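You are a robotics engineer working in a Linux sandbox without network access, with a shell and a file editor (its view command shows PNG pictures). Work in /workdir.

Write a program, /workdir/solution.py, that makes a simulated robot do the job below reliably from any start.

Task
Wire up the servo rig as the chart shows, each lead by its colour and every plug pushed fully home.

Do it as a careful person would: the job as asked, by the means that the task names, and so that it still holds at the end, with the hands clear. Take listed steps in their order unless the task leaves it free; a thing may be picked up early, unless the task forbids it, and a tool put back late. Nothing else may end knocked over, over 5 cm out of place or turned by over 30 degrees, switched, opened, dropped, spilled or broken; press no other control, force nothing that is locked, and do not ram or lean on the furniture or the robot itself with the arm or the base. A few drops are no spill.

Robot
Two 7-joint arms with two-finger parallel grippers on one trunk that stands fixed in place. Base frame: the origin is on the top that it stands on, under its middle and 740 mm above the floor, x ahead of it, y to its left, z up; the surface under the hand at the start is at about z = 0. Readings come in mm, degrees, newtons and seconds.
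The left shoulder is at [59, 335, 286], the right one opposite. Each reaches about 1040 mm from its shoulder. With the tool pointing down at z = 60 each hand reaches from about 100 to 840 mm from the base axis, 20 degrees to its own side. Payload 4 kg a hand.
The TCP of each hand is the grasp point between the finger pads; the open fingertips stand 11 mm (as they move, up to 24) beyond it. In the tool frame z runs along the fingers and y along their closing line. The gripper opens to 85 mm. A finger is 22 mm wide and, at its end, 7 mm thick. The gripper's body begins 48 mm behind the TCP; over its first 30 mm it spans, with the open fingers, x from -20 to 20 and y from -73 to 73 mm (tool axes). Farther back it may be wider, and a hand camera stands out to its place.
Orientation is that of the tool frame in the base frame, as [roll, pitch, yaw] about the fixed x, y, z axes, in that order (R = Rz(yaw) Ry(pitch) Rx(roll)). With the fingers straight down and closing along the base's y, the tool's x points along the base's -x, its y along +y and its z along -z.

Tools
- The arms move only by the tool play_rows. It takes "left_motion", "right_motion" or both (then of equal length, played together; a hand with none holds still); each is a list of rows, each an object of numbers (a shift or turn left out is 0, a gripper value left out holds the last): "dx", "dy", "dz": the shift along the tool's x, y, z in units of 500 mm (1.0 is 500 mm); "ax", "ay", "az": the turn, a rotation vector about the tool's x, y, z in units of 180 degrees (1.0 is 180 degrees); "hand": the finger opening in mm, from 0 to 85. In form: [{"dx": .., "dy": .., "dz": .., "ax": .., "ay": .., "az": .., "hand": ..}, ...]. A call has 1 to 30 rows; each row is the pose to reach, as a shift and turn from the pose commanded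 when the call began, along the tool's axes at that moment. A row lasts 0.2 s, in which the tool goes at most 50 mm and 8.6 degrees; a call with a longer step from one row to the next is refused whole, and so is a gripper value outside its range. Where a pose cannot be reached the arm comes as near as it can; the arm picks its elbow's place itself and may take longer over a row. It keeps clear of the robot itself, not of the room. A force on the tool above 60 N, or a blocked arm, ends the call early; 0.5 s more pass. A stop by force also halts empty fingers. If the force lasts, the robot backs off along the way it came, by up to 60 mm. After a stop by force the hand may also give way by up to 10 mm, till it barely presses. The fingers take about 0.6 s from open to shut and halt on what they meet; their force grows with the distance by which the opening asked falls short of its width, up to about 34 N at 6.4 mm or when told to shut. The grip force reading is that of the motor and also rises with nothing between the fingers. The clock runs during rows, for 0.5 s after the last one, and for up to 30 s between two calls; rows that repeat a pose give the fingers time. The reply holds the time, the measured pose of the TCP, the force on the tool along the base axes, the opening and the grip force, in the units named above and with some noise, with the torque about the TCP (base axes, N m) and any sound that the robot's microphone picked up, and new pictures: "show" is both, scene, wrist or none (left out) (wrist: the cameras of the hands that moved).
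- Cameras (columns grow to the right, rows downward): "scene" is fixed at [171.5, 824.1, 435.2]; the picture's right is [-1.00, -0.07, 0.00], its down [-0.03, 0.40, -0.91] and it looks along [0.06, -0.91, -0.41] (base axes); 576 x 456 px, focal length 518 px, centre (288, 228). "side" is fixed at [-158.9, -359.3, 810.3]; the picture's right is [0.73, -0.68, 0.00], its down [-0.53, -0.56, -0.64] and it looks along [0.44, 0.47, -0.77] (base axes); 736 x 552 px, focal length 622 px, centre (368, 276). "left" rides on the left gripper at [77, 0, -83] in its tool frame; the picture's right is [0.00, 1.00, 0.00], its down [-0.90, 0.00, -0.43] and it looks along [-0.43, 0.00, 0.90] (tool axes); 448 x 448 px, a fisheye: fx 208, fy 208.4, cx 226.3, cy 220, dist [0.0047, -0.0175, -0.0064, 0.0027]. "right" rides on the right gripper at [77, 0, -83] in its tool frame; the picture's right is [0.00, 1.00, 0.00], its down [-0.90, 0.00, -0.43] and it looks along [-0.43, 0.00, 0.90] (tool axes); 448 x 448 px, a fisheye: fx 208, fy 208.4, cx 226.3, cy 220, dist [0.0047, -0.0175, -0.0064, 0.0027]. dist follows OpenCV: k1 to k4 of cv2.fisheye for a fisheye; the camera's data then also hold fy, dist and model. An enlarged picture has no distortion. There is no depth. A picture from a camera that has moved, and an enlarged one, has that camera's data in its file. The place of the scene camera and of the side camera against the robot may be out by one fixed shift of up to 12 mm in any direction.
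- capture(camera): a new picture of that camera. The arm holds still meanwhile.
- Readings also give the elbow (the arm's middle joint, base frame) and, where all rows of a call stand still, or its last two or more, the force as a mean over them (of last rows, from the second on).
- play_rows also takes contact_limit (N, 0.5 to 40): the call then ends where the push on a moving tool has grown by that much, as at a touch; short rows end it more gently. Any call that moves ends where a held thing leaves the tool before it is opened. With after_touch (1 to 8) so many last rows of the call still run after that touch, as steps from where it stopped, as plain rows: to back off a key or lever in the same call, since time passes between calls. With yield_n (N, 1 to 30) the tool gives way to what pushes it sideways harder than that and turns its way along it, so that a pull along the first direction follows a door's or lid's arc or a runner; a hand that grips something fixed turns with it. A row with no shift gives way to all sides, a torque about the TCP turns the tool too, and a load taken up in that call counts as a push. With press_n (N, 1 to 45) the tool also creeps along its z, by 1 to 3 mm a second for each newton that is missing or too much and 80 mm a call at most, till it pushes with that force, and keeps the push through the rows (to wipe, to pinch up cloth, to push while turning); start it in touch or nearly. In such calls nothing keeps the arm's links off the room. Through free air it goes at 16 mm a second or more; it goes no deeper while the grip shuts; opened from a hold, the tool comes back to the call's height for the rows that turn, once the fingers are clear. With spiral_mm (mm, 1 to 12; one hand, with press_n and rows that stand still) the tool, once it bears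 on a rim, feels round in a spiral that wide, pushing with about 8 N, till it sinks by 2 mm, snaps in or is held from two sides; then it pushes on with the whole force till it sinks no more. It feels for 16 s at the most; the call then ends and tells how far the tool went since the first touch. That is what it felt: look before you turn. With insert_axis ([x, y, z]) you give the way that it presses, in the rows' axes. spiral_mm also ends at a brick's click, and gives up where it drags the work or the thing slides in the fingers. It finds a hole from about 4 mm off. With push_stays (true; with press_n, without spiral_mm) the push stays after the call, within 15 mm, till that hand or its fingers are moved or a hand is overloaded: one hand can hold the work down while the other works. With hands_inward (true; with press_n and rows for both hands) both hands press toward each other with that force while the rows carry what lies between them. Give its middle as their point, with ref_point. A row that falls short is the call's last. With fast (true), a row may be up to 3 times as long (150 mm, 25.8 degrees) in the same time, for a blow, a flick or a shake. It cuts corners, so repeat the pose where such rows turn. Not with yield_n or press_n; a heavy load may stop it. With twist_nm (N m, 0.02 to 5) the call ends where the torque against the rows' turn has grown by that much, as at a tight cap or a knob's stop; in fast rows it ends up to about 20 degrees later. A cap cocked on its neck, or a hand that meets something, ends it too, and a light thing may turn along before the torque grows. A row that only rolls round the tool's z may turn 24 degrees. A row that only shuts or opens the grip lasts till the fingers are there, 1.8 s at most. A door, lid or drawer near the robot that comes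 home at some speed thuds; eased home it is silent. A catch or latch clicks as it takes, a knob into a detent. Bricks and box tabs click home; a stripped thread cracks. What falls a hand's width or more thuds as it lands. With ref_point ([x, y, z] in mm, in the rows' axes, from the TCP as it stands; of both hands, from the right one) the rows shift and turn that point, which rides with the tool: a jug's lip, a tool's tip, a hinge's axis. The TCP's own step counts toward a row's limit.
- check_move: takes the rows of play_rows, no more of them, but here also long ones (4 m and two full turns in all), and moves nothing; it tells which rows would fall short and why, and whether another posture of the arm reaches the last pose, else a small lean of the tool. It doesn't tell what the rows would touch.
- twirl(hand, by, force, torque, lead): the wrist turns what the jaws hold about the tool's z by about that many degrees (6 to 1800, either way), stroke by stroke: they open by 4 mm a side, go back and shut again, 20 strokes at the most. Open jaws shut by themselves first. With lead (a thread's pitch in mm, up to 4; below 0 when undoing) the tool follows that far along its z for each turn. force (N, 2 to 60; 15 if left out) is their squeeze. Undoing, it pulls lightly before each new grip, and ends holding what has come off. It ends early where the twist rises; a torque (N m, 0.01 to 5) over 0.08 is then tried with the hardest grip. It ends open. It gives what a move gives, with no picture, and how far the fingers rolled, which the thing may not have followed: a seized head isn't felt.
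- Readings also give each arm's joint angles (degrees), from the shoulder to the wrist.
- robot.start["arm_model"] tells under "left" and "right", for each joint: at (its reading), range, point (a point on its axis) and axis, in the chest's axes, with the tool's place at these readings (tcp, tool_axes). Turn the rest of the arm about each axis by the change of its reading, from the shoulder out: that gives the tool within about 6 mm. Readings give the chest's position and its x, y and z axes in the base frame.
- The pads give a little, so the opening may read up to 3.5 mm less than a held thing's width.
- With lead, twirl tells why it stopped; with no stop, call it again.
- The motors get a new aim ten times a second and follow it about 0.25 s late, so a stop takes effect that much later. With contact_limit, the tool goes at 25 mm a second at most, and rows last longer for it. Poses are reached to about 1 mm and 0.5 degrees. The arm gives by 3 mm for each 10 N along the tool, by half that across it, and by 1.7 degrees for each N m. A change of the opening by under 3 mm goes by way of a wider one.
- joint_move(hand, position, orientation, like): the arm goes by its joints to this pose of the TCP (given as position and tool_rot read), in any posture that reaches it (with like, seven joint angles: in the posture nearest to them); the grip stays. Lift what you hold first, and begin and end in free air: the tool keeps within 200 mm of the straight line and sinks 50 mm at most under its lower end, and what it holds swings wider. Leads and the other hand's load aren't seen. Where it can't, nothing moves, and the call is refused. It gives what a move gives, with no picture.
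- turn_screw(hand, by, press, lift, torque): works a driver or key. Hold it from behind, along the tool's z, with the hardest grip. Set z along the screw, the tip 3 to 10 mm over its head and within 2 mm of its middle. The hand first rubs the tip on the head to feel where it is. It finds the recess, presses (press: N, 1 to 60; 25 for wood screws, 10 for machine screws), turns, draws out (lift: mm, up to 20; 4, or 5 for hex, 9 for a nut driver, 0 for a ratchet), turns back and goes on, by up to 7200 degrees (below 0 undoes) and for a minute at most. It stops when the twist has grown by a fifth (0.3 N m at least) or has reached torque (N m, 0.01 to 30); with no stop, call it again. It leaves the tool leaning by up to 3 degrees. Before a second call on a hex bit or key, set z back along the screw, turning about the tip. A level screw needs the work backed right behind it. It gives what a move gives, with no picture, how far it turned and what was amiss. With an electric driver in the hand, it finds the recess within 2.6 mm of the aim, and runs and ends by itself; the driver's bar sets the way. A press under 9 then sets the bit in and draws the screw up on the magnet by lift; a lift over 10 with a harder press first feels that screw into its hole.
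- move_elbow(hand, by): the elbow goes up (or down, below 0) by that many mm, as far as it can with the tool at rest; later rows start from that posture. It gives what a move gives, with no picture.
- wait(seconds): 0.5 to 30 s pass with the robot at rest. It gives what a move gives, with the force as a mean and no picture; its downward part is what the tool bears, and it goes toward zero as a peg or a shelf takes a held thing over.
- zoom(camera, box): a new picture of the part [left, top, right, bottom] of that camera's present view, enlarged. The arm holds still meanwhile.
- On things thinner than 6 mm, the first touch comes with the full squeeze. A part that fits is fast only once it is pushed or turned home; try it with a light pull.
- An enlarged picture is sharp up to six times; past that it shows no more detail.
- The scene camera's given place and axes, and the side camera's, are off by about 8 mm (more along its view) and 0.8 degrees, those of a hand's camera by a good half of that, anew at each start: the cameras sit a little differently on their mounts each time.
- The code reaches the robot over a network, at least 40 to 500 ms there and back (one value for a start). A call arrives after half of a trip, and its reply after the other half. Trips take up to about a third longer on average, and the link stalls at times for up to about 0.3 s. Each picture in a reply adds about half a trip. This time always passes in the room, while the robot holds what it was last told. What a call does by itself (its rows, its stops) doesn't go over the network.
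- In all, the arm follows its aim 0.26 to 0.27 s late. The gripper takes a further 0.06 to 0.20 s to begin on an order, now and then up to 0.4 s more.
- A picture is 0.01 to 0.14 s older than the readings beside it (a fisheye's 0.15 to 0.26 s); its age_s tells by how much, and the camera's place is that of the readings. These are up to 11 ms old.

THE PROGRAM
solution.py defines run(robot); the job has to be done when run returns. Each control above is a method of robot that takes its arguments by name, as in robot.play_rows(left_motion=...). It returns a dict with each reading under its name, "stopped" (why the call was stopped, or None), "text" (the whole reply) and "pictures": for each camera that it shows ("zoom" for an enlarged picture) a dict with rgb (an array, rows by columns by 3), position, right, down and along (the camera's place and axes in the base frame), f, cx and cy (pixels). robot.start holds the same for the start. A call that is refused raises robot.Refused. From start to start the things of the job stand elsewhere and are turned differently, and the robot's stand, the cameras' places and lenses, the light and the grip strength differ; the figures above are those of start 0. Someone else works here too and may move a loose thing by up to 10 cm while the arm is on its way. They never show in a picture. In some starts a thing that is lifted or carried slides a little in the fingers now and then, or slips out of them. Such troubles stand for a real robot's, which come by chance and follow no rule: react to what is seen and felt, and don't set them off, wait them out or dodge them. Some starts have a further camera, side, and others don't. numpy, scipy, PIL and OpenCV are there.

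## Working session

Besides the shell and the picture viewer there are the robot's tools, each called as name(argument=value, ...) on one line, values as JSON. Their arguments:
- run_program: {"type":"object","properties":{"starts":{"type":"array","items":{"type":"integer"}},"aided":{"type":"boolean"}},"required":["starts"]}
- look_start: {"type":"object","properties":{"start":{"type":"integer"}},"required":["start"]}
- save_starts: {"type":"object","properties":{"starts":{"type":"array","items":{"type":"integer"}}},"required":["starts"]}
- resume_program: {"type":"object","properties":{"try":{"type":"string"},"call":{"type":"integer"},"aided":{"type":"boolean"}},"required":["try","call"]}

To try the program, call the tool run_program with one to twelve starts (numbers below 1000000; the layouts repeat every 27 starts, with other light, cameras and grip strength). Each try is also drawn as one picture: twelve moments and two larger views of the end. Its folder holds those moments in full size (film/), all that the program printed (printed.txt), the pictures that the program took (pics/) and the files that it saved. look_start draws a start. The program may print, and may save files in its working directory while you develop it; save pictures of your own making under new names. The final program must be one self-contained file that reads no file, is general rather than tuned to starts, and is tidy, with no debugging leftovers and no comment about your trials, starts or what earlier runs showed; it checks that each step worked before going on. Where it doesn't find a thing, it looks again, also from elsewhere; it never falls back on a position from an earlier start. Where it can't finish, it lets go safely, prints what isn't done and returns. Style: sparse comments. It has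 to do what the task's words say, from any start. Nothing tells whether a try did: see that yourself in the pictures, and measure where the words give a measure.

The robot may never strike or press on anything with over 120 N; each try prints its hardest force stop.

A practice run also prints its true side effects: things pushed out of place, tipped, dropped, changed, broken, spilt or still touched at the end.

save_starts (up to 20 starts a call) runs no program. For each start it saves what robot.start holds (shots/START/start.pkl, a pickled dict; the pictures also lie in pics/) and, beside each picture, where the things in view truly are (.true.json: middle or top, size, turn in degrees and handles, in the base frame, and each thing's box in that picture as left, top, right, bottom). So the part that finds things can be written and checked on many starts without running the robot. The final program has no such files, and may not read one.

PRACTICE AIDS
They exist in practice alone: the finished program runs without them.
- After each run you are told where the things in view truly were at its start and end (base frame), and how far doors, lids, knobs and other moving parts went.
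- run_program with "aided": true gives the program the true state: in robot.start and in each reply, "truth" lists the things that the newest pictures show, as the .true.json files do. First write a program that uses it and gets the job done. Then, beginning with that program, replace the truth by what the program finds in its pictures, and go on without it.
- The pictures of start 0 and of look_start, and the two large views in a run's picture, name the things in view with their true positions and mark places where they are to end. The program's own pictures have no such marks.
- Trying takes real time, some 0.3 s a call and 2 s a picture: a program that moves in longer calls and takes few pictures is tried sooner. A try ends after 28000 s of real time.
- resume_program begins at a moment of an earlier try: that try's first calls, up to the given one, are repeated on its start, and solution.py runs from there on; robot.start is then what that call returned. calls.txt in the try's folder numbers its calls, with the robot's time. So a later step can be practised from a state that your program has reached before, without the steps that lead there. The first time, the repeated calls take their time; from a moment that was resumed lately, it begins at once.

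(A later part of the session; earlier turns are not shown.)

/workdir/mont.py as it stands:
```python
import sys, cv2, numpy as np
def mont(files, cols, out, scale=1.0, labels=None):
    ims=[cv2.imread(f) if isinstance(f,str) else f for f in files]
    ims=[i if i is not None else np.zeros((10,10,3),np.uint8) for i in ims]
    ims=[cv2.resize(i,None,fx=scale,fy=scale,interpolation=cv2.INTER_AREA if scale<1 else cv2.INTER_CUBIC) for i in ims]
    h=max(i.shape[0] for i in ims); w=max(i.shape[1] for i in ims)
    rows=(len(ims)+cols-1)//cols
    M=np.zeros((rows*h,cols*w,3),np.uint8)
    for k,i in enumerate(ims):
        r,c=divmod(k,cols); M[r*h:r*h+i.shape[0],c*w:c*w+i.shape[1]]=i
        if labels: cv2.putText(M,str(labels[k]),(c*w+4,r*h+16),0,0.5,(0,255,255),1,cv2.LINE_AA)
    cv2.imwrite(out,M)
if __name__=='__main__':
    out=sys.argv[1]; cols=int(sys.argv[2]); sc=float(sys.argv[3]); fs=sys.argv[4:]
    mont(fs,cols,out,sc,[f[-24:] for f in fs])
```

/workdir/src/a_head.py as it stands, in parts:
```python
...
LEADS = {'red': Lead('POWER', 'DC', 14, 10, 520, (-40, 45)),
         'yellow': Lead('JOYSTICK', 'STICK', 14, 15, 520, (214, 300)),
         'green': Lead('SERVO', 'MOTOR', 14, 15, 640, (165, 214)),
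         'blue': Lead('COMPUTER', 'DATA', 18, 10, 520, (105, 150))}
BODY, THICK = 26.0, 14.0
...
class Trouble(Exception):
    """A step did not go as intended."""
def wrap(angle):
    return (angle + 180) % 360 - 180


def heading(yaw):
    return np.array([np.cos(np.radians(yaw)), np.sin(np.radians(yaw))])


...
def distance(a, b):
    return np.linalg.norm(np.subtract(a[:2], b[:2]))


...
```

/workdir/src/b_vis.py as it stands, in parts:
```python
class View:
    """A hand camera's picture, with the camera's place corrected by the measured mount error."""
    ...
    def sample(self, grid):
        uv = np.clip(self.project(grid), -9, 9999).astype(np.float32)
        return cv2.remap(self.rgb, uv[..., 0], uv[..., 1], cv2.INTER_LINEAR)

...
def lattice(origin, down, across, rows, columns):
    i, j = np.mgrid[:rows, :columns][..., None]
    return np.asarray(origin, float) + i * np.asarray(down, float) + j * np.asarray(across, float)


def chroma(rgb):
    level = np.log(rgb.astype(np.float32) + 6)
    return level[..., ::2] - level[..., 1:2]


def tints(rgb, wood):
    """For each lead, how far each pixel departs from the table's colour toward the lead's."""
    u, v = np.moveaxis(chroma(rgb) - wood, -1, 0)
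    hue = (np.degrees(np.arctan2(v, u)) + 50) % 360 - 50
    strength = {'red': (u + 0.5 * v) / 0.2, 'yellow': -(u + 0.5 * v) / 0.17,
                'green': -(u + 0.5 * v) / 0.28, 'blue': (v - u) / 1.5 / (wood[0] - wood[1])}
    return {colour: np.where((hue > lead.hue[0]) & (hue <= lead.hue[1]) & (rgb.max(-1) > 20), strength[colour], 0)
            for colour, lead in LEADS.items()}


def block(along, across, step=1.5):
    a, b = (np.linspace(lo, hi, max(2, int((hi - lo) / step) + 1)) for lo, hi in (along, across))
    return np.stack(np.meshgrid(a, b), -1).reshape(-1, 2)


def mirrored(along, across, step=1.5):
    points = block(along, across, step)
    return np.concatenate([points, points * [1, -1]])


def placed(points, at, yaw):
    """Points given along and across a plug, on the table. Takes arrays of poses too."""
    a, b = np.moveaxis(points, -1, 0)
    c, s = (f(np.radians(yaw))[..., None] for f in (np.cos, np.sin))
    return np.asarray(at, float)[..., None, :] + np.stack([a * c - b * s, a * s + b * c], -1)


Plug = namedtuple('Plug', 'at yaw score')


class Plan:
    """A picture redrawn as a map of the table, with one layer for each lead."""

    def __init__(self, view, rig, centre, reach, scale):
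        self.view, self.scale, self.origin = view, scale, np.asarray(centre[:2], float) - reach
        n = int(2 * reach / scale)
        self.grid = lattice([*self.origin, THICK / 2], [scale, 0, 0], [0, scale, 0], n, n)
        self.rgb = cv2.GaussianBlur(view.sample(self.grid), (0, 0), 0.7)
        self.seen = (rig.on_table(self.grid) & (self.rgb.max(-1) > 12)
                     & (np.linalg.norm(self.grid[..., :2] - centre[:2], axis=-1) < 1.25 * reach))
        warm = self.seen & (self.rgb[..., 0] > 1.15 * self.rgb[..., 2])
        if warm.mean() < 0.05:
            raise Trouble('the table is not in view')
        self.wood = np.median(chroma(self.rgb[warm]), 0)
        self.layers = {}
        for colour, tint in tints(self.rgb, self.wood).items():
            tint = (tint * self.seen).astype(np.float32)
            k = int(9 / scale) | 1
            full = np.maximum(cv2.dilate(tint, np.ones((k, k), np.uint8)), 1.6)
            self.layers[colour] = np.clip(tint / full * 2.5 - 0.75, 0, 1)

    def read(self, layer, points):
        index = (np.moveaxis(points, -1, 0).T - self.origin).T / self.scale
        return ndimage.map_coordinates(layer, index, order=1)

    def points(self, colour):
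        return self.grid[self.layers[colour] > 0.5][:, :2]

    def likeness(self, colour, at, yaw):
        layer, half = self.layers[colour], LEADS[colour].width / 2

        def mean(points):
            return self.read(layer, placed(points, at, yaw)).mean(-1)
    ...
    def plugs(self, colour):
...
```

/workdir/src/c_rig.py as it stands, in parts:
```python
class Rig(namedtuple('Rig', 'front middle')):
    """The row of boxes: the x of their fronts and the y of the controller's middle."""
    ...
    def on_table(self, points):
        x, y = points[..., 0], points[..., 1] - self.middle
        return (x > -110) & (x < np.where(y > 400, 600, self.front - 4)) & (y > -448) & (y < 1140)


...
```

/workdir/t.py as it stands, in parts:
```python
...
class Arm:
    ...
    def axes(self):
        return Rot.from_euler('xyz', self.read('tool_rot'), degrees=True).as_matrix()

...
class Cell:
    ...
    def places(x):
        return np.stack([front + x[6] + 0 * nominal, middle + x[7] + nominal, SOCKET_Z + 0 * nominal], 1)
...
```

run_program(starts=[9,14,4,11,12,76,57,130], aided=true)

```text
start 9: the program ran to its end; ended at 84 s after 46 calls; force stops 0; side effects: none; picture: runs/017_start9/film.png
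truly, at the start (base frame, mm): red lead middle [200.0, -307.0, 5.0]; red plug middle [188.0, -166.0, 7.0], turned -8.0 degrees; red plug middle [235.0, -158.0, 7.0], turned -15.0 degrees; yellow lead middle [179.0, 70.0, 3.0]; yellow plug middle [175.0, -81.0, 7.0], turned -173.0 degrees; yellow plug middle [218.0, -75.0, 7.0], turned -173.0 degrees; green lead middle [230.0, -274.0, 3.0]; green plug middle [333.0, -137.0, 7.0], turned -58.0 degrees; green plug middle [354.0, -140.0, 7.0], turned -33.0 degrees; blue lead middle [384.0, 99.0, 3.0]; blue plug middle [314.0, -32.0, 7.0], turned 160.0 degrees; blue plug middle [355.0, -47.0, 7.0], turned 160.0 degrees; wiring chart middle [630.0, -124.0, 161.0], turned -88.0 degrees; light switch rocker middle [734.0, -550.0, 403.0], turned to 7.0 degrees (shut -7.0, open 7.0); purple t-shirt middle [617.0, 450.0, 345.0]
truly, at the end (base frame, mm): red lead middle [200.0, -307.0, 5.0]; red plug middle [188.0, -166.0, 7.0], turned -8.0 degrees; red plug middle [235.0, -158.0, 7.0], turned -15.0 degrees; yellow lead middle [179.0, 70.0, 3.0]; yellow plug middle [175.0, -81.0, 7.0], turned -173.0 degrees; yellow plug middle [218.0, -75.0, 7.0], turned -173.0 degrees; green lead middle [230.0, -274.0, 3.0]; green plug middle [333.0, -137.0, 7.0], turned -58.0 degrees; green plug middle [354.0, -140.0, 7.0], turned -33.0 degrees; blue lead middle [384.0, 99.0, 3.0]; blue plug middle [314.0, -32.0, 7.0], turned 160.0 degrees; blue plug middle [355.0, -47.0, 7.0], turned 160.0 degrees; wiring chart middle [630.0, -124.0, 161.0], turned -88.0 degrees
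truly, parts that move: light switch rocker turns from -7 (shut) to 7 (open) degrees: 7 at the start, 7 to 7 on the way, 7 at the end

start 14: the program ran to its end; ended at 82 s after 46 calls; force stops 0; side effects: none; picture: runs/017_start14/film.png
truly, at the start (base frame, mm): red lead middle [126.0, -113.0, 3.0]; red plug middle [190.0, 21.0, 7.0], turned -34.0 degrees; red plug middle [227.0, -4.0, 7.0], turned -34.0 degrees; yellow lead middle [238.0, 330.0, 3.0]; yellow plug middle [158.0, 202.0, 7.0], turned 156.0 degrees; yellow plug middle [198.0, 185.0, 7.0], turned 156.0 degrees; green lead middle [257.0, -245.0, 3.0]; green plug middle [294.0, -68.0, 7.0], turned -19.0 degrees; green plug middle [336.0, -82.0, 7.0], turned -19.0 degrees; blue lead middle [242.0, 185.0, 7.0]; blue plug middle [281.0, 42.0, 7.0], turned -152.0 degrees; blue plug middle [320.0, 62.0, 7.0], turned -152.0 degrees; wiring chart middle [578.0, 46.0, 161.0], turned -90.0 degrees; purple t-shirt middle [568.0, 550.0, 345.0]; light switch rocker middle [684.0, -450.0, 403.0], turned to 7.0 degrees (shut -7.0, open 7.0)
truly, at the end (base frame, mm): red lead middle [126.0, -113.0, 3.0]; red plug middle [190.0, 21.0, 7.0], turned -34.0 degrees; red plug middle [227.0, -4.0, 7.0], turned -34.0 degrees; yellow lead middle [238.0, 330.0, 3.0]; yellow plug middle [158.0, 202.0, 7.0], turned 156.0 degrees; yellow plug middle [198.0, 185.0, 7.0], turned 156.0 degrees; green lead middle [257.0, -245.0, 3.0]; green plug middle [294.0, -68.0, 7.0], turned -19.0 degrees; green plug middle [336.0, -82.0, 7.0], turned -19.0 degrees; blue lead middle [242.0, 185.0, 7.0]; blue plug middle [281.0, 42.0, 7.0], turned -152.0 degrees; blue plug middle [320.0, 62.0, 7.0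], turned -152.0 degrees; wiring chart middle [578.0, 46.0, 161.0], turned -90.0 degrees; purple t-shirt middle [568.0, 550.0, 345.0]
truly, parts that move: light switch rocker turns from -7 (shut) to 7 (open) degrees: 7 at the start, 7 to 7 on the way, 7 at the end

start 4: the program ran to its end; ended at 73 s after 46 calls; force stops 0; side effects: none; picture: runs/017_start4/film.png
truly, at the start (base frame, mm): red lead middle [186.0, -169.0, 5.0]; red plug middle [169.0, -17.0, 7.0], turned 6.0 degrees; red plug middle [192.0, -27.0, 7.0], turned 0.0 degrees; yellow lead middle [276.0, 253.0, 3.0]; yellow plug middle [204.0, 120.0, 7.0], turned 160.0 degrees; yellow plug middle [245.0, 105.0, 7.0], turned 160.0 degrees; green lead middle [222.0, -158.0, 3.0]; green plug middle [285.0, 12.0, 7.0], turned -24.0 degrees; green plug middle [324.0, -9.0, 7.0], turned -28.0 degrees; blue lead middle [419.0, 315.0, 25.0]; blue plug middle [353.0, 188.0, 7.0], turned 162.0 degrees; blue plug middle [395.0, 175.0, 7.0], turned 162.0 degrees; wiring chart middle [625.0, -10.0, 161.0], turned -91.0 degrees; purple t-shirt middle [617.0, 550.0, 345.0]; light switch rocker middle [734.0, -450.0, 403.0], turned to 7.0 degrees (shut -7.0, open 7.0)
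truly, at the end (base frame, mm): red lead middle [186.0, -169.0, 5.0]; red plug middle [169.0, -17.0, 7.0], turned 6.0 degrees; red plug middle [192.0, -27.0, 7.0], turned 0.0 degrees; yellow lead middle [276.0, 253.0, 3.0]; yellow plug middle [204.0, 120.0, 7.0], turned 160.0 degrees; yellow plug middle [245.0, 105.0, 7.0], turned 160.0 degrees; green lead middle [222.0, -158.0, 3.0]; green plug middle [285.0, 12.0, 7.0], turned -24.0 degrees; green plug middle [324.0, -9.0, 7.0], turned -28.0 degrees; blue lead middle [419.0, 315.0, 25.0]; blue plug middle [353.0, 188.0, 7.0], turned 162.0 degrees; blue plug middle [395.0, 175.0, 7.0], turned 162.0 degrees; wiring chart middle [625.0, -10.0, 161.0], turned -91.0 degrees; purple t-shirt middle [617.0, 550.0, 345.0]
truly, parts that move: light switch rocker turns from -7 (shut) to 7 (open) degrees: 7 at the start, 7 to 7 on the way, 7 at the end

start 11: the program ran to its end; ended at 82 s after 46 calls; force stops 0; side effects: none; picture: runs/017_start11/film.png
truly, at the start (base frame, mm): red lead middle [238.0, -231.0, 3.0]; red plug middle [227.0, -83.0, 7.0], turned -4.0 degrees; red plug middle [271.0, -86.0, 7.0], turned -4.0 degrees; yellow lead middle [273.0, 215.0, 3.0]; yellow plug middle [228.0, 71.0, 7.0], turned 171.0 degrees; yellow plug middle [271.0, 64.0, 7.0], turned 171.0 degrees; green lead middle [377.0, -252.0, 3.0]; green plug middle [371.0, -90.0, 7.0], turned 22.0 degrees; green plug middle [411.0, -74.0, 7.0], turned 22.0 degrees; blue lead middle [379.0, 156.0, 3.0]; blue plug middle [314.0, 23.0, 7.0], turned 162.0 degrees; blue plug middle [356.0, 9.0, 7.0], turned 162.0 degrees; wiring chart middle [642.0, 40.0, 161.0], turned -90.0 degrees; purple t-shirt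 middle [618.0, 550.0, 345.0]
truly, at the end (base frame, mm): red lead middle [238.0, -231.0, 3.0]; red plug middle [227.0, -83.0, 7.0], turned -4.0 degrees; red plug middle [271.0, -86.0, 7.0], turned -4.0 degrees; yellow lead middle [273.0, 215.0, 3.0]; yellow plug middle [228.0, 71.0, 7.0], turned 171.0 degrees; yellow plug middle [271.0, 64.0, 7.0], turned 171.0 degrees; green lead middle [377.0, -252.0, 3.0]; green plug middle [371.0, -90.0, 7.0], turned 22.0 degrees; green plug middle [411.0, -74.0, 7.0], turned 22.0 degrees; blue lead middle [379.0, 156.0, 3.0]; blue plug middle [314.0, 23.0, 7.0], turned 162.0 degrees; blue plug middle [356.0, 9.0, 7.0], turned 162.0 degrees; wiring chart middle [642.0, 40.0, 161.0], turned -90.0 degrees

start 12: the program ran to its end; ended at 80 s after 46 calls; force stops 0; side effects: none; picture: runs/017_start12/film.png
truly, at the start (base frame, mm): red lead middle [265.0, -351.0, 3.0]; red plug middle [241.0, -204.0, 7.0], turned 1.0 degrees; red plug middle [285.0, -204.0, 7.0], turned 1.0 degrees; yellow lead middle [275.0, 34.0, 3.0]; yellow plug middle [209.0, -94.0, 7.0], turned 149.0 degrees; yellow plug middle [246.0, -117.0, 7.0], turned 149.0 degrees; green lead middle [318.0, -275.0, 3.0]; green plug middle [309.0, -96.0, 7.0], turned -38.0 degrees; green plug middle [344.0, -123.0, 7.0], turned -38.0 degrees; blue lead middle [355.0, 168.0, 3.0]; blue plug middle [340.0, 21.0, 7.0], turned -177.0 degrees; blue plug middle [383.0, 23.0, 7.0], turned -177.0 degrees; wiring chart middle [631.0, -61.0, 161.0], turned -91.0 degrees; light switch rocker middle [734.0, -550.0, 403.0], turned to 7.0 degrees (shut -7.0, open 7.0); purple t-shirt middle [618.0, 450.0, 345.0]
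truly, at the end (base frame, mm): red lead middle [265.0, -351.0, 3.0]; red plug middle [241.0, -204.0, 7.0], turned 1.0 degrees; red plug middle [285.0, -204.0, 7.0], turned 1.0 degrees; yellow lead middle [275.0, 34.0, 3.0]; yellow plug middle [209.0, -94.0, 7.0], turned 149.0 degrees; yellow plug middle [246.0, -117.0, 7.0], turned 149.0 degrees; green lead middle [318.0, -275.0, 3.0]; green plug middle [309.0, -96.0, 7.0], turned -38.0 degrees; green plug middle [344.0, -123.0, 7.0], turned -38.0 degrees; blue lead middle [355.0, 168.0, 3.0]; blue plug middle [340.0, 21.0, 7.0], turned -177.0 degrees; blue plug middle [383.0, 23.0, 7.0], turned -177.0 degrees; wiring chart middle [631.0, -61.0, 161.0], turned -91.0 degrees
truly, parts that move: light switch rocker turns from -7 (shut) to 7 (open) degrees: 7 at the start, 7 to 7 on the way, 7 at the end

start 76: the program ran to its end; ended at 80 s after 46 calls; force stops 0; side effects: none; picture: runs/017_start76/film.png
truly, at the start (base frame, mm): red lead middle [320.0, -268.0, 3.0]; red plug middle [299.0, -121.0, 7.0], turned -1.0 degrees; red plug middle [344.0, -122.0, 7.0], turned -2.0 degrees; yellow lead middle [195.0, 137.0, 3.0]; yellow plug middle [197.0, -14.0, 7.0], turned -171.0 degrees; yellow plug middle [240.0, -7.0, 7.0], turned -171.0 degrees; green lead middle [282.0, -179.0, 4.0]; green plug middle [300.0, -3.0, 7.0], turned -5.0 degrees; green plug middle [330.0, -3.0, 7.0], turned -9.0 degrees; blue lead middle [367.0, 250.0, 3.0]; blue plug middle [367.0, 101.0, 7.0], turned -172.0 degrees; blue plug middle [411.0, 107.0, 7.0], turned -172.0 degrees; purple t-shirt middle [617.0, 550.0, 345.0]; wiring chart middle [642.0, 40.0, 161.0], turned -90.0 degrees; light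 switch rocker middle [734.0, -450.0, 403.0], turned to 7.0 degrees (shut -7.0, open 7.0)
truly, at the end (base frame, mm): red lead middle [320.0, -268.0, 3.0]; red plug middle [299.0, -121.0, 7.0], turned -1.0 degrees; red plug middle [344.0, -122.0, 7.0], turned -2.0 degrees; yellow lead middle [195.0, 137.0, 3.0]; yellow plug middle [197.0, -14.0, 7.0], turned -171.0 degrees; yellow plug middle [240.0, -7.0, 7.0], turned -171.0 degrees; green lead middle [282.0, -179.0, 4.0]; green plug middle [300.0, -3.0, 7.0], turned -5.0 degrees; green plug middle [330.0, -3.0, 7.0], turned -9.0 degrees; blue lead middle [367.0, 250.0, 3.0]; blue plug middle [367.0, 101.0, 7.0], turned -172.0 degrees; blue plug middle [411.0, 107.0, 7.0], turned -172.0 degrees; wiring chart middle [642.0, 40.0, 161.0], turned -90.0 degrees
truly, parts that move: light switch rocker turns from -7 (shut) to 7 (open) degrees: 7 at the start, 7 to 7 on the way, 7 at the end

start 57: the program ran to its end; ended at 72 s after 46 calls; force stops 0; side effects: none; picture: runs/017_start57/film.png
truly, at the start (base frame, mm): red lead middle [201.0, -184.0, 3.0]; red plug middle [185.0, -36.0, 7.0], turned -3.0 degrees; red plug middle [229.0, -38.0, 7.0], turned -3.0 degrees; yellow lead middle [240.0, 219.0, 4.0]; yellow plug middle [189.0, 74.0, 7.0], turned 177.0 degrees; yellow plug middle [241.0, 70.0, 7.0], turned 166.0 degrees; green lead middle [373.0, -238.0, 3.0]; green plug middle [372.0, -73.0, 7.0], turned 16.0 degrees; green plug middle [414.0, -61.0, 7.0], turned 16.0 degrees; blue lead middle [269.0, 136.0, 4.0]; blue plug middle [341.0, 6.0, 7.0], turned -143.0 degrees; blue plug middle [376.0, 33.0, 7.0], turned -144.0 degrees; wiring chart middle [642.0, 40.0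, 161.0], turned -90.0 degrees; purple t-shirt middle [617.0, 550.0, 345.0]
truly, at the end (base frame, mm): red lead middle [201.0, -184.0, 3.0]; red plug middle [185.0, -36.0, 7.0], turned -3.0 degrees; red plug middle [229.0, -38.0, 7.0], turned -3.0 degrees; yellow lead middle [240.0, 219.0, 4.0]; yellow plug middle [189.0, 74.0, 7.0], turned 177.0 degrees; yellow plug middle [241.0, 70.0, 7.0], turned 166.0 degrees; green lead middle [373.0, -238.0, 3.0]; green plug middle [372.0, -73.0, 7.0], turned 16.0 degrees; green plug middle [414.0, -61.0, 7.0], turned 16.0 degrees; blue lead middle [269.0, 136.0, 4.0]; blue plug middle [341.0, 6.0, 7.0], turned -143.0 degrees; blue plug middle [376.0, 33.0, 7.0], turned -144.0 degrees; wiring chart middle [642.0, 40.0, 161.0], turned -90.0 degrees; purple t-shirt middle [617.0, 550.0, 345.0]

start 130: the program ran to its end; ended at 89 s after 46 calls; force stops 0; side effects: none; picture: runs/017_start130/film.png
truly, at the start (base frame, mm): red lead middle [320.0, -268.0, 3.0]; red plug middle [299.0, -121.0, 7.0], turned -1.0 degrees; red plug middle [344.0, -122.0, 7.0], turned -2.0 degrees; yellow lead middle [195.0, 137.0, 3.0]; yellow plug middle [197.0, -14.0, 7.0], turned -171.0 degrees; yellow plug middle [240.0, -7.0, 7.0], turned -171.0 degrees; green lead middle [282.0, -179.0, 4.0]; green plug middle [300.0, -3.0, 7.0], turned -5.0 degrees; green plug middle [330.0, -3.0, 7.0], turned -9.0 degrees; blue lead middle [367.0, 250.0, 3.0]; blue plug middle [367.0, 101.0, 7.0], turned -172.0 degrees; blue plug middle [411.0, 107.0, 7.0], turned -172.0 degrees; purple t-shirt middle [617.0, 550.0, 345.0]; wiring chart middle [642.0, 40.0, 161.0], turned -90.0 degrees
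truly, at the end (base frame, mm): red lead middle [320.0, -268.0, 3.0]; red plug middle [299.0, -121.0, 7.0], turned -1.0 degrees; red plug middle [344.0, -122.0, 7.0], turned -2.0 degrees; yellow lead middle [195.0, 137.0, 3.0]; yellow plug middle [197.0, -14.0, 7.0], turned -171.0 degrees; yellow plug middle [240.0, -7.0, 7.0], turned -171.0 degrees; green lead middle [282.0, -179.0, 4.0]; green plug middle [300.0, -3.0, 7.0], turned -5.0 degrees; green plug middle [330.0, -3.0, 7.0], turned -9.0 degrees; blue lead middle [367.0, 250.0, 3.0]; blue plug middle [367.0, 101.0, 7.0], turned -172.0 degrees; blue plug middle [411.0, 107.0, 7.0], turned -172.0 degrees; wiring chart middle [642.0, 40.0, 161.0], turned -90.0 degrees
```

```bash
cd /workdir; for d in runs/017_*; do grep "^< calib" $d/log.txt | tail -1 | sed 's/np.float64//g; s/\(\.[0-9][0-9]\)[0-9]*/\1/g' | cut -c14-60; done
cat > tv.py <<'E'
import sys,pickle,time,glob
exec(''.join(open(f).read() for f in sorted(glob.glob('/workdir/src/*.py'))))
from mont import mont
np.set_printoptions(precision=1,suppress=True,linewidth=200)
COL={'red':(0,0,255),'green':(0,255,0),'blue':(255,0,0),'yellow':(0,255,255)}
def draw(P,found=None):
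    im=P.rgb[...,::-1].copy(); m=np.zeros_like(im,np.float32)+40*P.seen[...,None]
    for c,l in P.layers.items(): m+=l[...,None]*COL[c]
    m=m.clip(0,255).astype(np.uint8)
    for c,F in (found or {}).items():
        for p in F:
            a=((p.at-P.origin)/P.scale)[::-1]; b=((p.at+25*heading(p.yaw)-P.origin)/P.scale)[::-1]
            cv2.line(m,tuple(a.round().astype(int)),tuple(b.round().astype(int)),(255,255,255),1)
    return im[::-1,::-1].copy(),m[::-1,::-1].copy()
def load(f):
    k=pickle.load(open(f,'rb')); v=View(k['pic'],k['mount']); rig=Rig(*k['rig'])
    if k['box'] is None: c=v.eye[:2]+[30,0]; reach=330; scale=1.4
    else:
        p=k['pic']; ray=lambda u,w: v.axes@[(u-p['cx'])/p['f'],(w-p['cy'])/p['f'],1]
        hit=lambda r: v.eye+r*(7-v.eye[2])/r[2]
        c=hit(ray(224,224))[:2]; reach=min(150,np.linalg.norm(hit(ray(0,224))-hit(ray(448,224)))/2); scale=max(0.4,reach/224)
    return k,v,rig,c,reach,scale
def body(t):
    col=t['name'].split()[0]; yaw=t['yaw']+90
    return col,np.array(t['centre'][:2])+heading(yaw)*(t['size'][2]/2-LEADS[col].pin-13),wrap(yaw)
E
cat > pv.py <<'E'
exec(open('/workdir/tv.py').read())
# pv.py cols size run:k,k ...
ims=[];lab=[]
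for a in sys.argv[3:]:
    r,ks=a.split(':'); d=sorted(glob.glob(f'runs/*{r}'))[-1]
    for n in ks.split(','):
        k,v,rig,c,reach,scale=load(f'{d}/k{int(n):03d}.pkl'); P=Plan(v,rig,c,reach,scale); F={c:P.plugs(c) for c in LEADS}
        s=int(sys.argv[2]); ims+=[cv2.resize(i,(s,s),interpolation=cv2.INTER_AREA) for i in draw(P,F)]; lab+=[f'{r}:{n}',' '.join(f'{c[0]}{p.score:.2f}' for c in F for p in F[c])]
mont(ims,int(sys.argv[1]),'v/a.png',1,lab)
E
timeout 200 python pv.py 4 380 start23:10,11,12,15,17,18,19,22
```

```text
 [Rig(front=(445.37), middle=(39.67)) [-3.   0.
 [Rig(front=(444.94), middle=(-60.26) [  2.6   
 [Rig(front=(444.38), middle=(39.66)) [ 2.6  2.
 [Rig(front=(395.25), middle=(39.99)) [-1.7 -5.
 [Rig(front=(444.66), middle=(39.89)) [ 1.1 -3.
 [Rig(front=(445.04), middle=(40.35)) [0.7 0.8 
 [Rig(front=(445.34), middle=(39.89)) [ 2.4 -5.
 [Rig(front=(445.41), middle=(-60.32)) [ 3.3 -1
```

View /workdir/v/a.png

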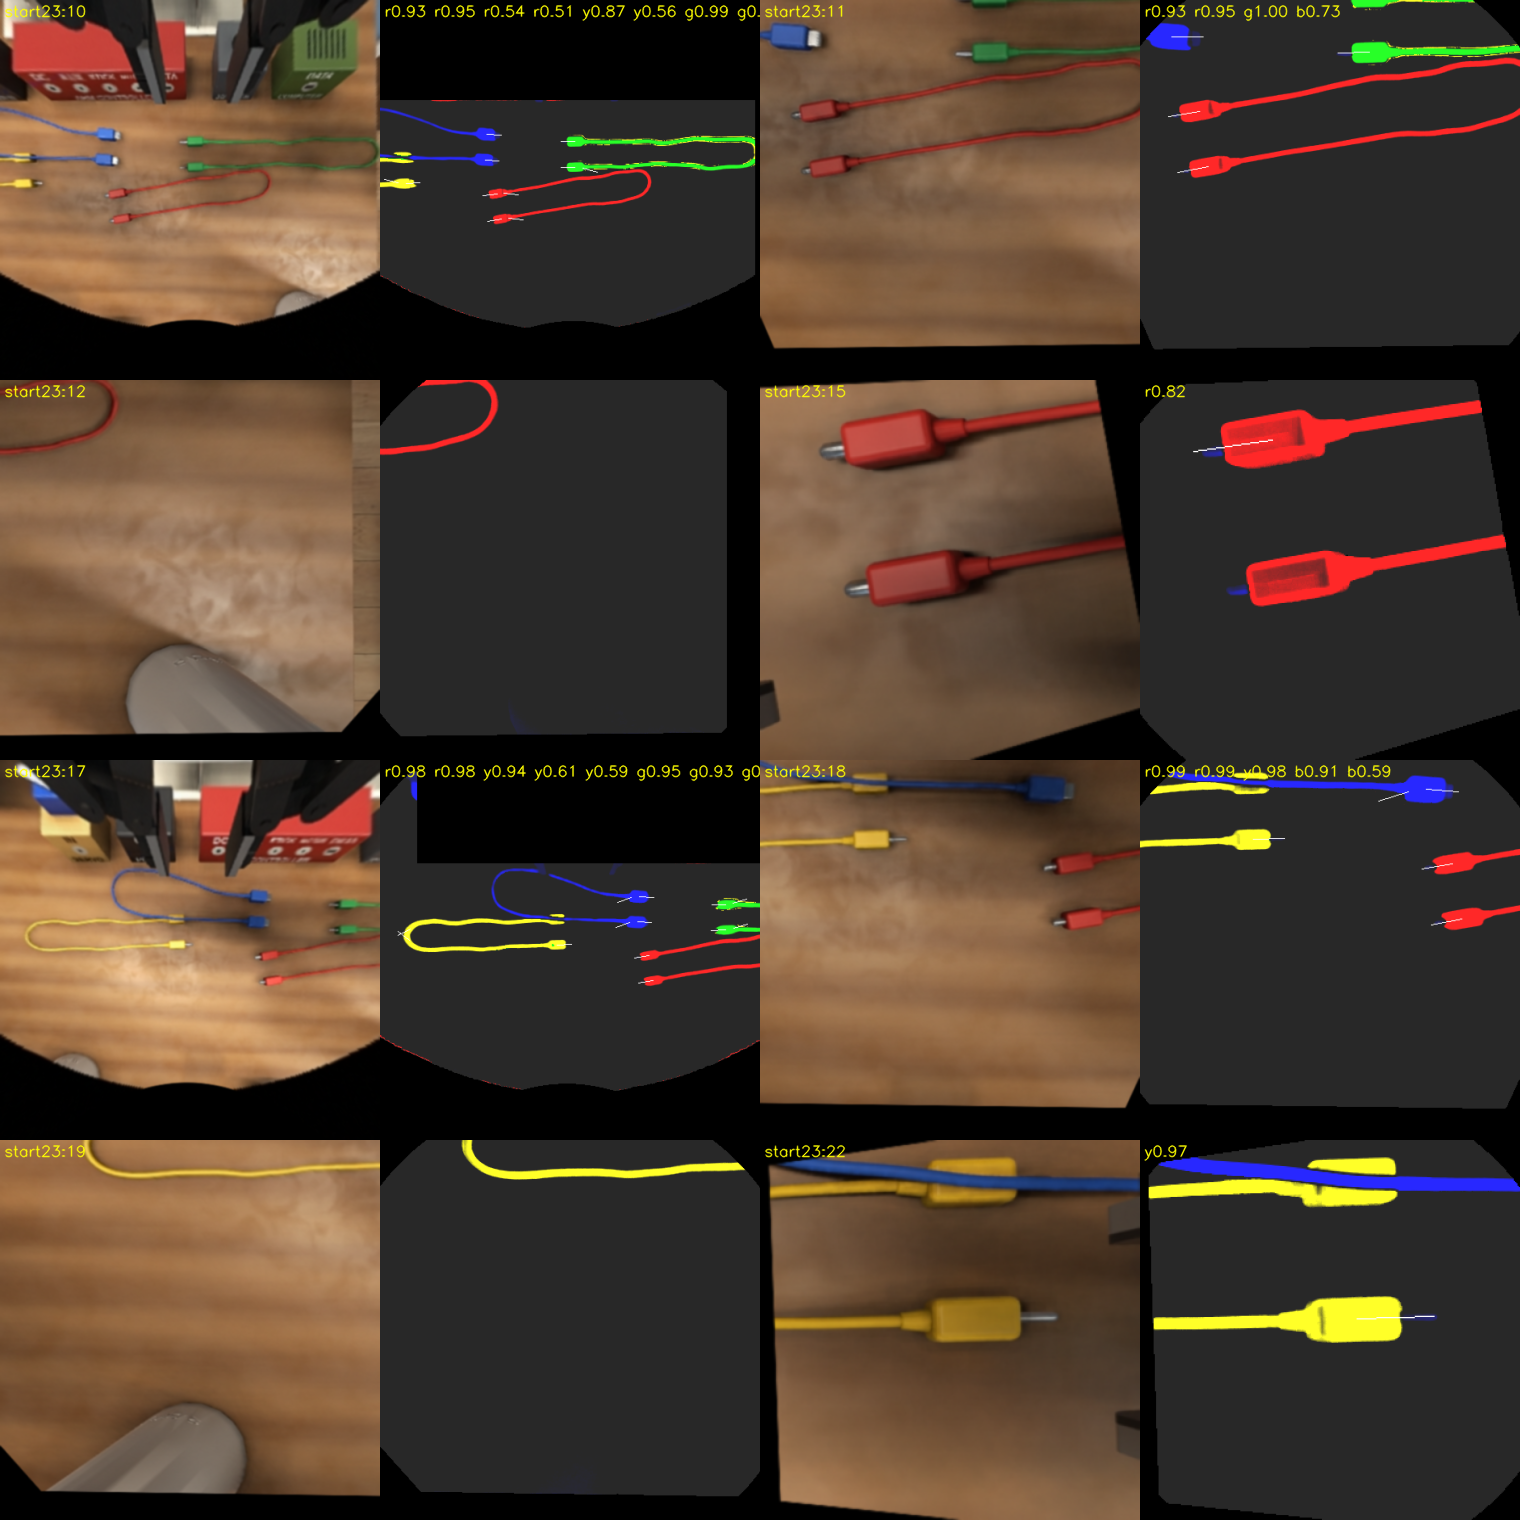

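```bash
cd /workdir && cat > ts.py <<'E'
exec(open('/workdir/tv.py').read())
R={c:[] for c in LEADS}; W={c:[] for c in LEADS}
for d in sorted(glob.glob('runs/01[67]*')):
    for f in sorted(glob.glob(d+'/k*.pkl'))[9:]:
        k,v,rig,c,reach,scale=load(f)
        try: P=Plan(v,rig,c,reach,scale)
        except Trouble: print('no table',f); continue
        T=tints(P.rgb,P.wood)
        anyl=cv2.dilate((sum(P.layers.values())>0.5).astype(np.uint8),np.ones((int(12/scale),)*2,np.uint8))
        free=cv2.erode(P.seen.astype(np.uint8),np.ones((9,9),np.uint8))&(1-anyl)
        for col in LEADS: W[col].append(np.percentile(T[col][free>0],99.9))
        for t in k['truth']:
            if 'plug' not in t['name']: continue
            col,at,yaw=body(t); pts=placed(block((-8,8),(-3,3)),at,yaw)
            if P.read(P.seen.astype(float),pts).min()<1: continue
            x=P.read(T[col],pts); ch=[P.read((chroma(P.rgb)-P.wood)[...,i],pts).mean() for i in (0,1)]
            R[col].append((np.percentile(x,30),f[5:],k['box'] is None,np.array(ch)*10,np.array([P.read(P.rgb[...,i].astype(float),pts).mean() for i in range(3)]).astype(int),P.wood*10))
for c in LEADS:
    x=sorted(R[c],key=lambda r:r[0]); print(c,len(x),np.percentile([r[0] for r in x],[0,2,10,50,90,100]),'wood',np.percentile(W[c],[50,90,100]))
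    for r in x[:5]: print('   ',round(r[0],2),*r[1:])
E
timeout 300 python ts.py
```

```text
red 46 [1.1 2.5 2.9 3.8 4.5 4.6] wood [0.3 0.3 0.5]
    1.1 017_start14/k017.pkl True [3.2 2.8] [251 134 123] [ 2.9 -3.7]
    2.69 016_start23/k015.pkl False [4.6 1.7] [153  71  64] [ 2.6 -2.7]
    2.84 017_start4/k015.pkl False [5.  1.7] [190  83  71] [ 2.9 -3.1]
    2.88 017_start57/k017.pkl True [4.8 2.7] [223  98  93] [ 3.2 -3.2]
    2.9 017_start11/k015.pkl False [5.  1.9] [134  59  52] [ 2.7 -2.9]
yellow 48 [0.  0.  0.  2.6 2.9 3.2] wood [0.2 0.3 0.4]
    0.0 016_start10/k010.pkl True [-3.1 -1.8] [253 250 134] [ 3.2 -4.2]
    0.0 016_start10/k017.pkl True [-3.1  0.4] [254 252 166] [ 3.2 -4.5]
    0.0 016_start23/k018.pkl False [-2.   0.5] [109  93  67] [ 3.1 -3.6]
    0.0 016_start23/k022.pkl False [-4.   1.3] [94 89 79] [ 3.  -3.6]
    0.0 017_start130/k017.pkl True [-2.8 -3. ] [246 233 105] [ 3.4 -4.9]
green 41 [2.9 2.9 3.1 3.9 4.5 5. ] wood [0.1 0.2 0.3]
    2.93 017_start130/k011.pkl False [-7.9 -1.1] [120 198 124] [ 3.1 -3.4]
    2.94 017_start130/k010.pkl True [-8.1 -0.8] [124 208 131] [ 3.1 -3.6]
    2.98 017_start4/k014.pkl False [-7.7 -1.6] [ 69 117  70] [ 2.8 -3.2]
    3.04 017_start130/k010.pkl True [-8.3 -0.9] [135 232 145] [ 3.1 -3.6]
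    3.07 017_start4/k010.pkl True [-8.4 -0.8] [ 80 136  81] [ 3.4 -4.1]
blue 40 [1.3 1.3 1.4 1.7 1.9 2. ] wood [0.5 0.6 0.8]
    1.27 017_start76/k010.pkl True [-7.5  9.6] [ 62  93 151] [ 3.9 -5. ]
    1.29 017_start4/k010.pkl True [-6.9  8.7] [ 79 114 188] [ 3.4 -4.1]
    1.33 017_start11/k010.pkl True [-5.7  8.3] [ 77 101 162] [ 3.1 -3.9]
    1.34 017_start76/k017.pkl True [-7.5  9.7] [ 67 102 171] [ 3.7 -4.8]
    1.36 017_start130/k023.pkl False [-7.3  9.2] [ 60  90 147] [ 3.6 -4.5]
```

```bash
cd /workdir && timeout 200 python pv.py 4 380 start10:17,22 start130:17,22 start14:17,22 start11:17,22
```

```text
(no output)
```

View /workdir/v/a.png

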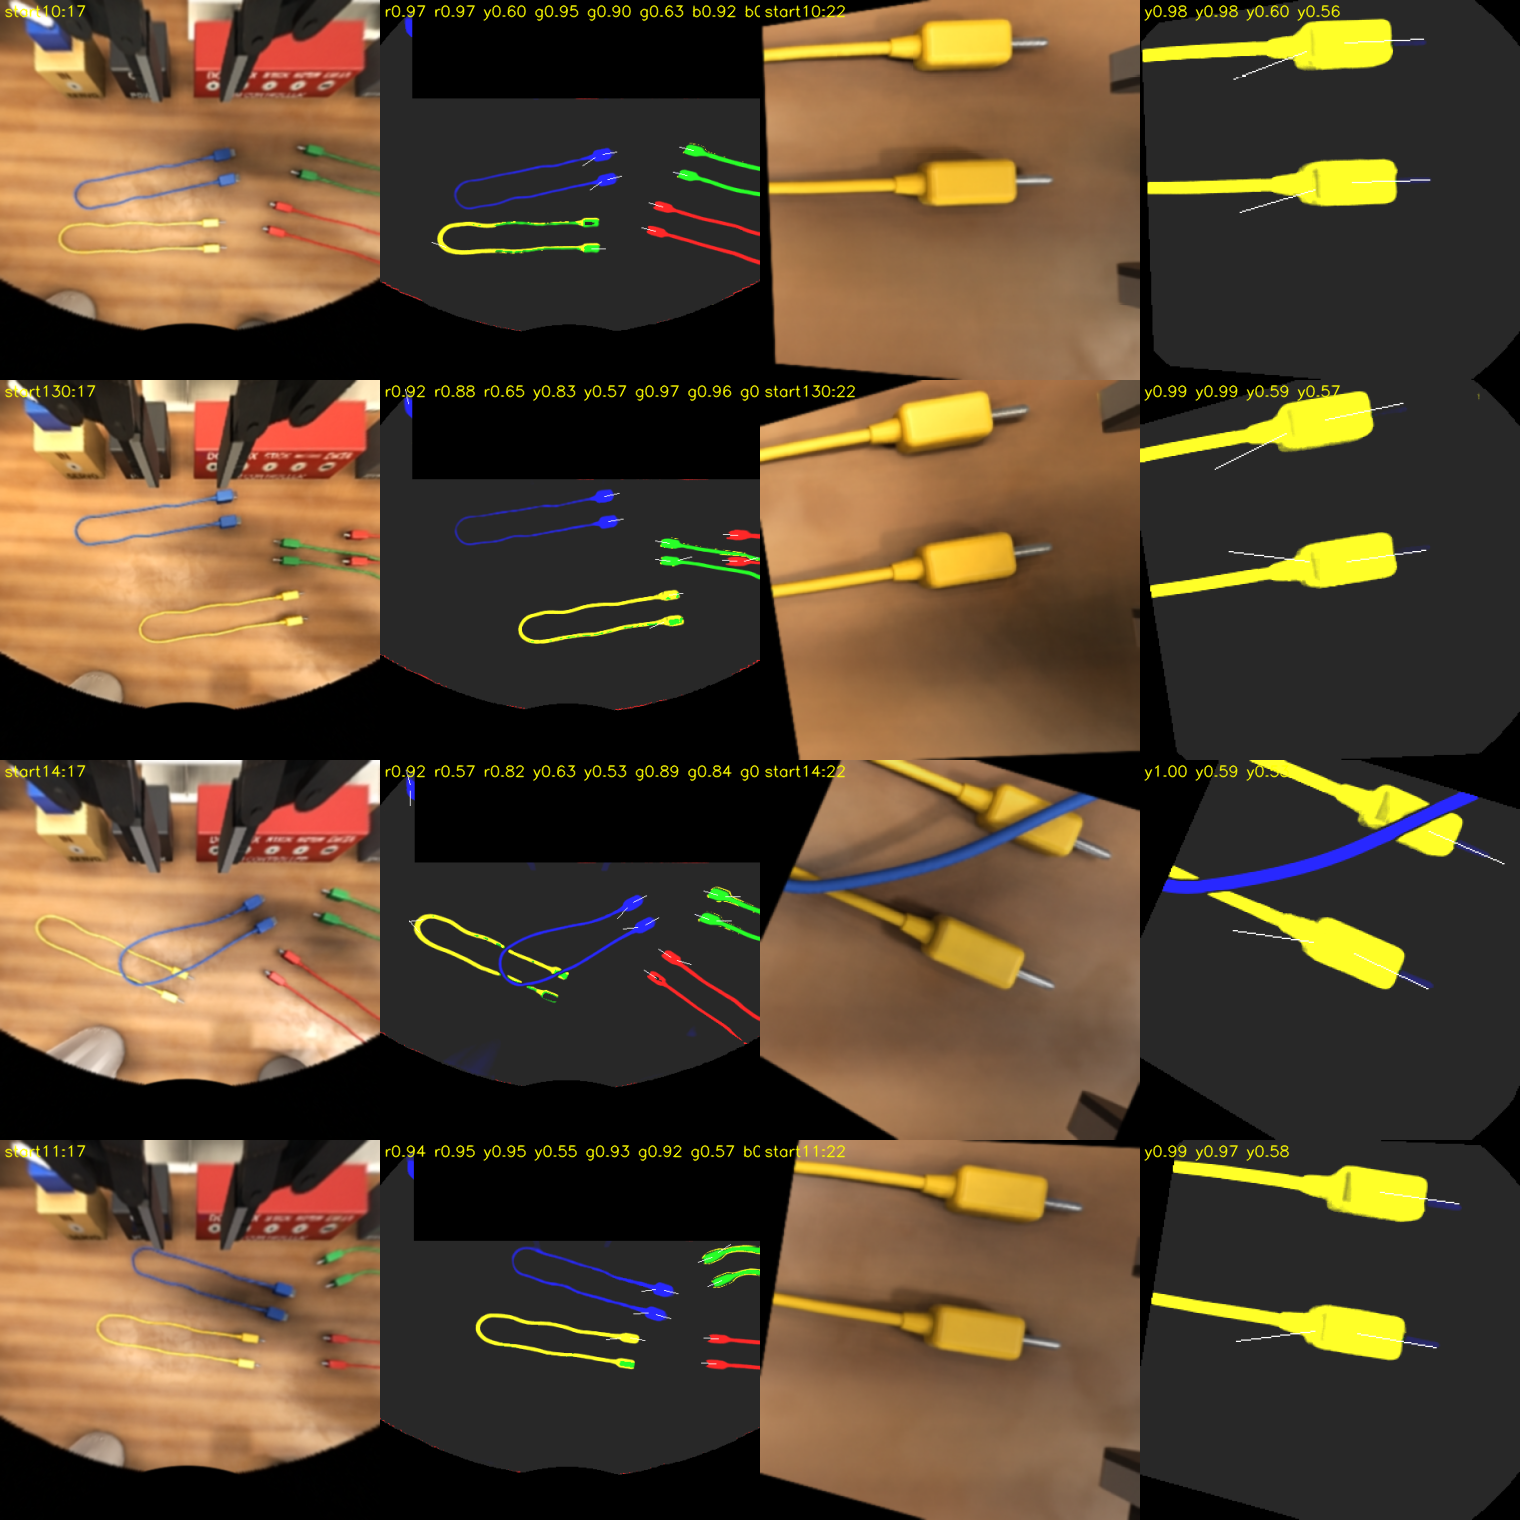

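```bash
cd /workdir && python - <<'E'
s=open('src/b_vis.py').read()
a=s.index('def tints'); b=s.index('def block')
s=s[:a]+'''def tints(rgb, wood):
    """For each lead, how far each pixel departs from the table's colour toward the lead's."""
    u, v = np.moveaxis(chroma(rgb) - wood, -1, 0)
    hue = (np.degrees(np.arctan2(v, u)) + 50) % 360 - 50
    hue[(hue > 150) & (rgb[..., 0] > 225)] = 250  # overexposed yellow leans to green
    warmth = u + 0.5 * v
    strength = {'red': warmth / 0.2, 'yellow': -warmth / 0.17, 'green': -warmth / 0.28,
                'blue': (v - u) / 1.5 / (wood[0] - wood[1])}
    return {colour: np.where((hue > lead.hue[0]) & (hue <= lead.hue[1]) & (rgb.max(-1) > 20), strength[colour], 0)
            for colour, lead in LEADS.items()}


'''+s[b:]
a=s.index('def placed')
s=s[:a]+'''def placed(points, at, yaw):
    """Points given along and across a plug, on the table. Takes arrays of places too."""
    return np.asarray(at, float)[..., None, :] + points @ np.array([heading(yaw), heading(yaw + 90)])


Plug = namedtuple('Plug', 'at yaw score')


class Plan:
    """A picture redrawn as a map of the table, with one layer for each lead."""

    def __init__(self, view, rig, centre, reach):
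        self.eye, self.origin, self.scale = view.eye, np.asarray(centre[:2], float) - reach, max(0.4, reach / 235)
        count = int(2 * reach / self.scale)
        self.grid = lattice([*self.origin, THICK / 2], [self.scale, 0, 0], [0, self.scale, 0], count, count)
        rgb = view.sample(self.grid)
        self.seen = rig.on_table(self.grid) & ndimage.binary_erosion(rgb.max(-1) > 8, iterations=3)
        self.rgb = cv2.GaussianBlur(rgb, (0, 0), 0.7)
        warm = self.seen & (self.rgb[..., 0] > 1.15 * self.rgb[..., 2])
        if warm.mean() < 0.03:
            raise Trouble('the table is not in view')
        self.wood = np.median(chroma(self.rgb[warm]), 0)
        self.layers = {}
        for colour, tint in tints(self.rgb, self.wood).items():
            tint = (tint * self.seen).astype(np.float32)
            full = np.clip(cv2.dilate(tint, self.disc(5)), 1.6, 3.0)
            self.layers[colour] = np.clip(2.5 * tint / full - 0.75, 0, 1)

    def disc(self, radius):
        return cv2.getStructuringElement(cv2.MORPH_ELLIPSE, (2 * round(radius / self.scale) + 1,) * 2)

    def mask(self, colour):
        return (self.layers[colour] > 0.5).astype(np.uint8)

    def read(self, layer, points):
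        return ndimage.map_coordinates(layer, np.moveaxis((points - self.origin) / self.scale, -1, 0), order=1)

    def likeness(self, colour, at, yaw):
        """How well a plug's outline, swollen by the slant of the view, fits at these places."""
        half = LEADS[colour].width / 2
        slant = (at - self.eye[:2]) @ np.array([heading(yaw), heading(yaw + 90)]).T / self.eye[2]
        swell = 0.4 * THICK * np.abs(slant)[..., None, :]

        def mean(*parts):
            points = np.concatenate(parts)
            points = points + swell * np.clip(points / [BODY / 2, half], -1, 1)
            return self.read(self.layers[colour], placed(points, at, yaw)).mean(-1)
        body = mean(block((-12.5, 12.5), (1 - half, half - 1)))
        tail = mean(block((-30, -16), (-1, 1)))
        around = mean(mirrored((-13, 13), (half + 1, half + 4)), mirrored((-22, -15), (5, half)))
        ahead = mean(block((14.5, 22), (1 - half, half - 1)))
        return body + 0.3 * tail - 0.5 * around - 0.5 * ahead - 0.3

    def plugs(self, colour, least):
        depth = cv2.distanceTransform(self.mask(colour), cv2.DIST_L2, 5) * self.scale
        skip = max(1, round(1.4 / self.scale))
        depth, seeds = depth[::skip, ::skip].ravel(), self.grid[::skip, ::skip, :2].reshape(-1, 2)
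        seeds = seeds[np.argsort(-depth)[:min(1000, (depth > 3.5).sum())]]
        yaws = np.arange(-180, 180, 12.0)
        scores = np.stack([self.likeness(colour, seeds, yaw) for yaw in yaws], 1)
        found = []
        while scores.max(initial=0) > least - 0.2:
            i, k = np.unravel_index(scores.argmax(), scores.shape)
            start = np.r_[seeds[i], yaws[k]]
            fit = minimize(lambda p: -self.likeness(colour, p[:2], p[2]), start, method='Nelder-Mead',
                           options={'initial_simplex': start + np.diag([2, 2, 8, 0])[:, :3], 'xatol': 0.1})
            if -fit.fun > least and all(distance(plug.at, fit.x) > 12 for plug in found):
                found.append(Plug(fit.x[:2], wrap(fit.x[2]), -fit.fun))
            own = placed(block((-20, 8), (0, 0)), fit.x[:2], fit.x[2])
            scores[np.linalg.norm(seeds[:, None] - np.r_[own, seeds[i:i + 1]], axis=2).min(1) < 9] = 0
        return sorted(found, key=lambda plug: -plug.score)
'''
s=s.replace("def block(along, across, step=1.5):\n    a, b = (np.linspace(lo, hi, max(2, int((hi - lo) / step) + 1))","def block(along, across):\n    a, b = (np.linspace(lo, hi, max(2, int((hi - lo) / 1.8) + 1))")
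s=s.replace("def mirrored(along, across, step=1.5):\n    points = block(along, across, step)","def mirrored(along, across):\n    points = block(along, across)")
open('src/b_vis.py','w').write(s)
E
sed -i 's/Plan(v,rig,c,reach,scale)/Plan(v,rig,c,reach)/; s/P.plugs(c)/P.plugs(c,0.5)/' pv.py
cat > te.py <<'E'
exec(open('/workdir/tv.py').read())
E={True:[],False:[]};t0=time.time();n=0
for d in sorted(glob.glob(sys.argv[1])):
    for f in sorted(glob.glob(d+'/k*.pkl'))[9:]:
        k,v,rig,c,reach,scale=load(f); P=Plan(v,rig,c,reach); wide=k['box'] is None; n+=1
        T=[body(t) for t in k['truth'] if 'plug' in t['name']]; bad=''
        for col in LEADS:
            F=P.plugs(col,0.5); TT=[t for t in T if t[0]==col]
            for p in F:
                t=min(TT,key=lambda t:distance(t[1],p.at)) if TT else None
                if t is None or distance(t[1],p.at)>8 or abs(wrap(p.yaw-t[2]))>20:
                    if p.score>(0.62 if wide else 0.6) and (TT or wide): bad+=f' F{col[0]}{p.score:.2f}@{p.at.round()}'
                else:
                    e=(p.at-t[1])@np.array([heading(t[2]),heading(t[2]+90)]).T; E[wide].append([*e,wrap(p.yaw-t[2]),p.score])
            for t in TT:
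                if P.read(P.seen.astype(float),placed(block((-30,22),(-9,9)),t[1],t[2])).min()>0.99 and distance(t[1],v.eye)<300:
                    s=max([p.score for p in F if distance(t[1],p.at)<8],default=0)
                    if s<(0.6 if wide else 0.8): bad+=f' M{col[0]}{s:.2f}'
        if bad: print(f[9:],wide,bad)
for w in E: e=np.array(E[w]); print(w,len(e),'mean',e.mean(0).round(2).tolist(),'std',e.std(0).round(2).tolist(),'max',np.abs(e).max(0).round(1).tolist())
print((time.time()-t0)/n)
E
timeout 500 python te.py 'runs/01[67]*'
```

```text
start23/k010.pkl True  Fy0.63@[297. 169.] My0.00
start23/k017.pkl True  My0.00
start23/k018.pkl False  My0.00
start23/k022.pkl False  My0.00
start12/k010.pkl True  Mb0.59
start12/k017.pkl True  Fg0.75@[ 309. -236.]
start130/k018.pkl False  Fy0.67@[236.  11.]
start14/k010.pkl True  My0.51
start14/k011.pkl False  Mb0.80
start14/k017.pkl True  My0.00 My0.60
start14/k018.pkl False  My0.67
start14/k020.pkl False  My0.71
start76/k018.pkl False  Fy0.76@[237.   8.]
start9/k011.pkl False  Fb0.61@[315. -30.]
start9/k013.pkl False  Fy0.65@[218. -72.] Fy0.61@[174. -77.]
True 157 mean [-0.55, -0.06, 0.03, 0.84] std [2.04, 1.01, 1.51, 0.09] max [5.6, 2.5, 6.3, 0.9]
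False 250 mean [0.48, -0.1, -0.01, 0.92] std [1.16, 1.01, 1.52, 0.09] max [5.5, 4.0, 6.3, 1.0]
0.589907933984484
```

```bash
cd /workdir && timeout 200 python pv.py 4 330 start76:18 start9:13,16,10 start12:17 start4:17 && timeout 100 python - <<'E'
exec(open('/workdir/tv.py').read())
E=[]
for d in sorted(glob.glob('runs/01[67]*')):
    for n,col in ((15,'red'),(16,'green'),(22,'yellow'),(23,'blue')):
        k,v,rig,c,reach,scale=load(f'{d}/k{n:03d}.pkl'); P=Plan(v,rig,c,reach)
        t=min([body(t) for t in k['truth'] if col+' plug' in t['name']],key=lambda t:distance(t[1],c))
        p=min(P.plugs(col,0.5),key=lambda p:distance(p.at,c))
        E.append([*((p.at-t[1])@np.array([heading(t[2]),heading(t[2]+90)]).T),wrap(p.yaw-t[2]),p.score])
E=np.array(E).reshape(-1,4,4); np.set_printoptions(precision=2); print(E.mean(0),E.std(0),np.abs(E).max(0),E[...,3].min(0),sep='\n')
E
```

```text
[[ 0.38  0.   -0.42  1.  ]
 [ 0.51  0.16 -0.04  0.98]
 [ 0.61 -0.22 -0.29  0.98]
 [ 1.24 -0.04  0.14  0.92]]
[[0.45 0.52 0.83 0.  ]
 [0.53 0.62 0.88 0.04]
 [0.77 0.59 0.49 0.01]
 [0.62 0.72 0.43 0.02]]
[[1.28 1.07 1.34 1.  ]
 [1.51 1.6  2.17 1.  ]
 [1.71 1.2  0.97 0.99]
 [2.48 1.17 0.86 0.95]]
[0.99 0.87 0.97 0.89]
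```

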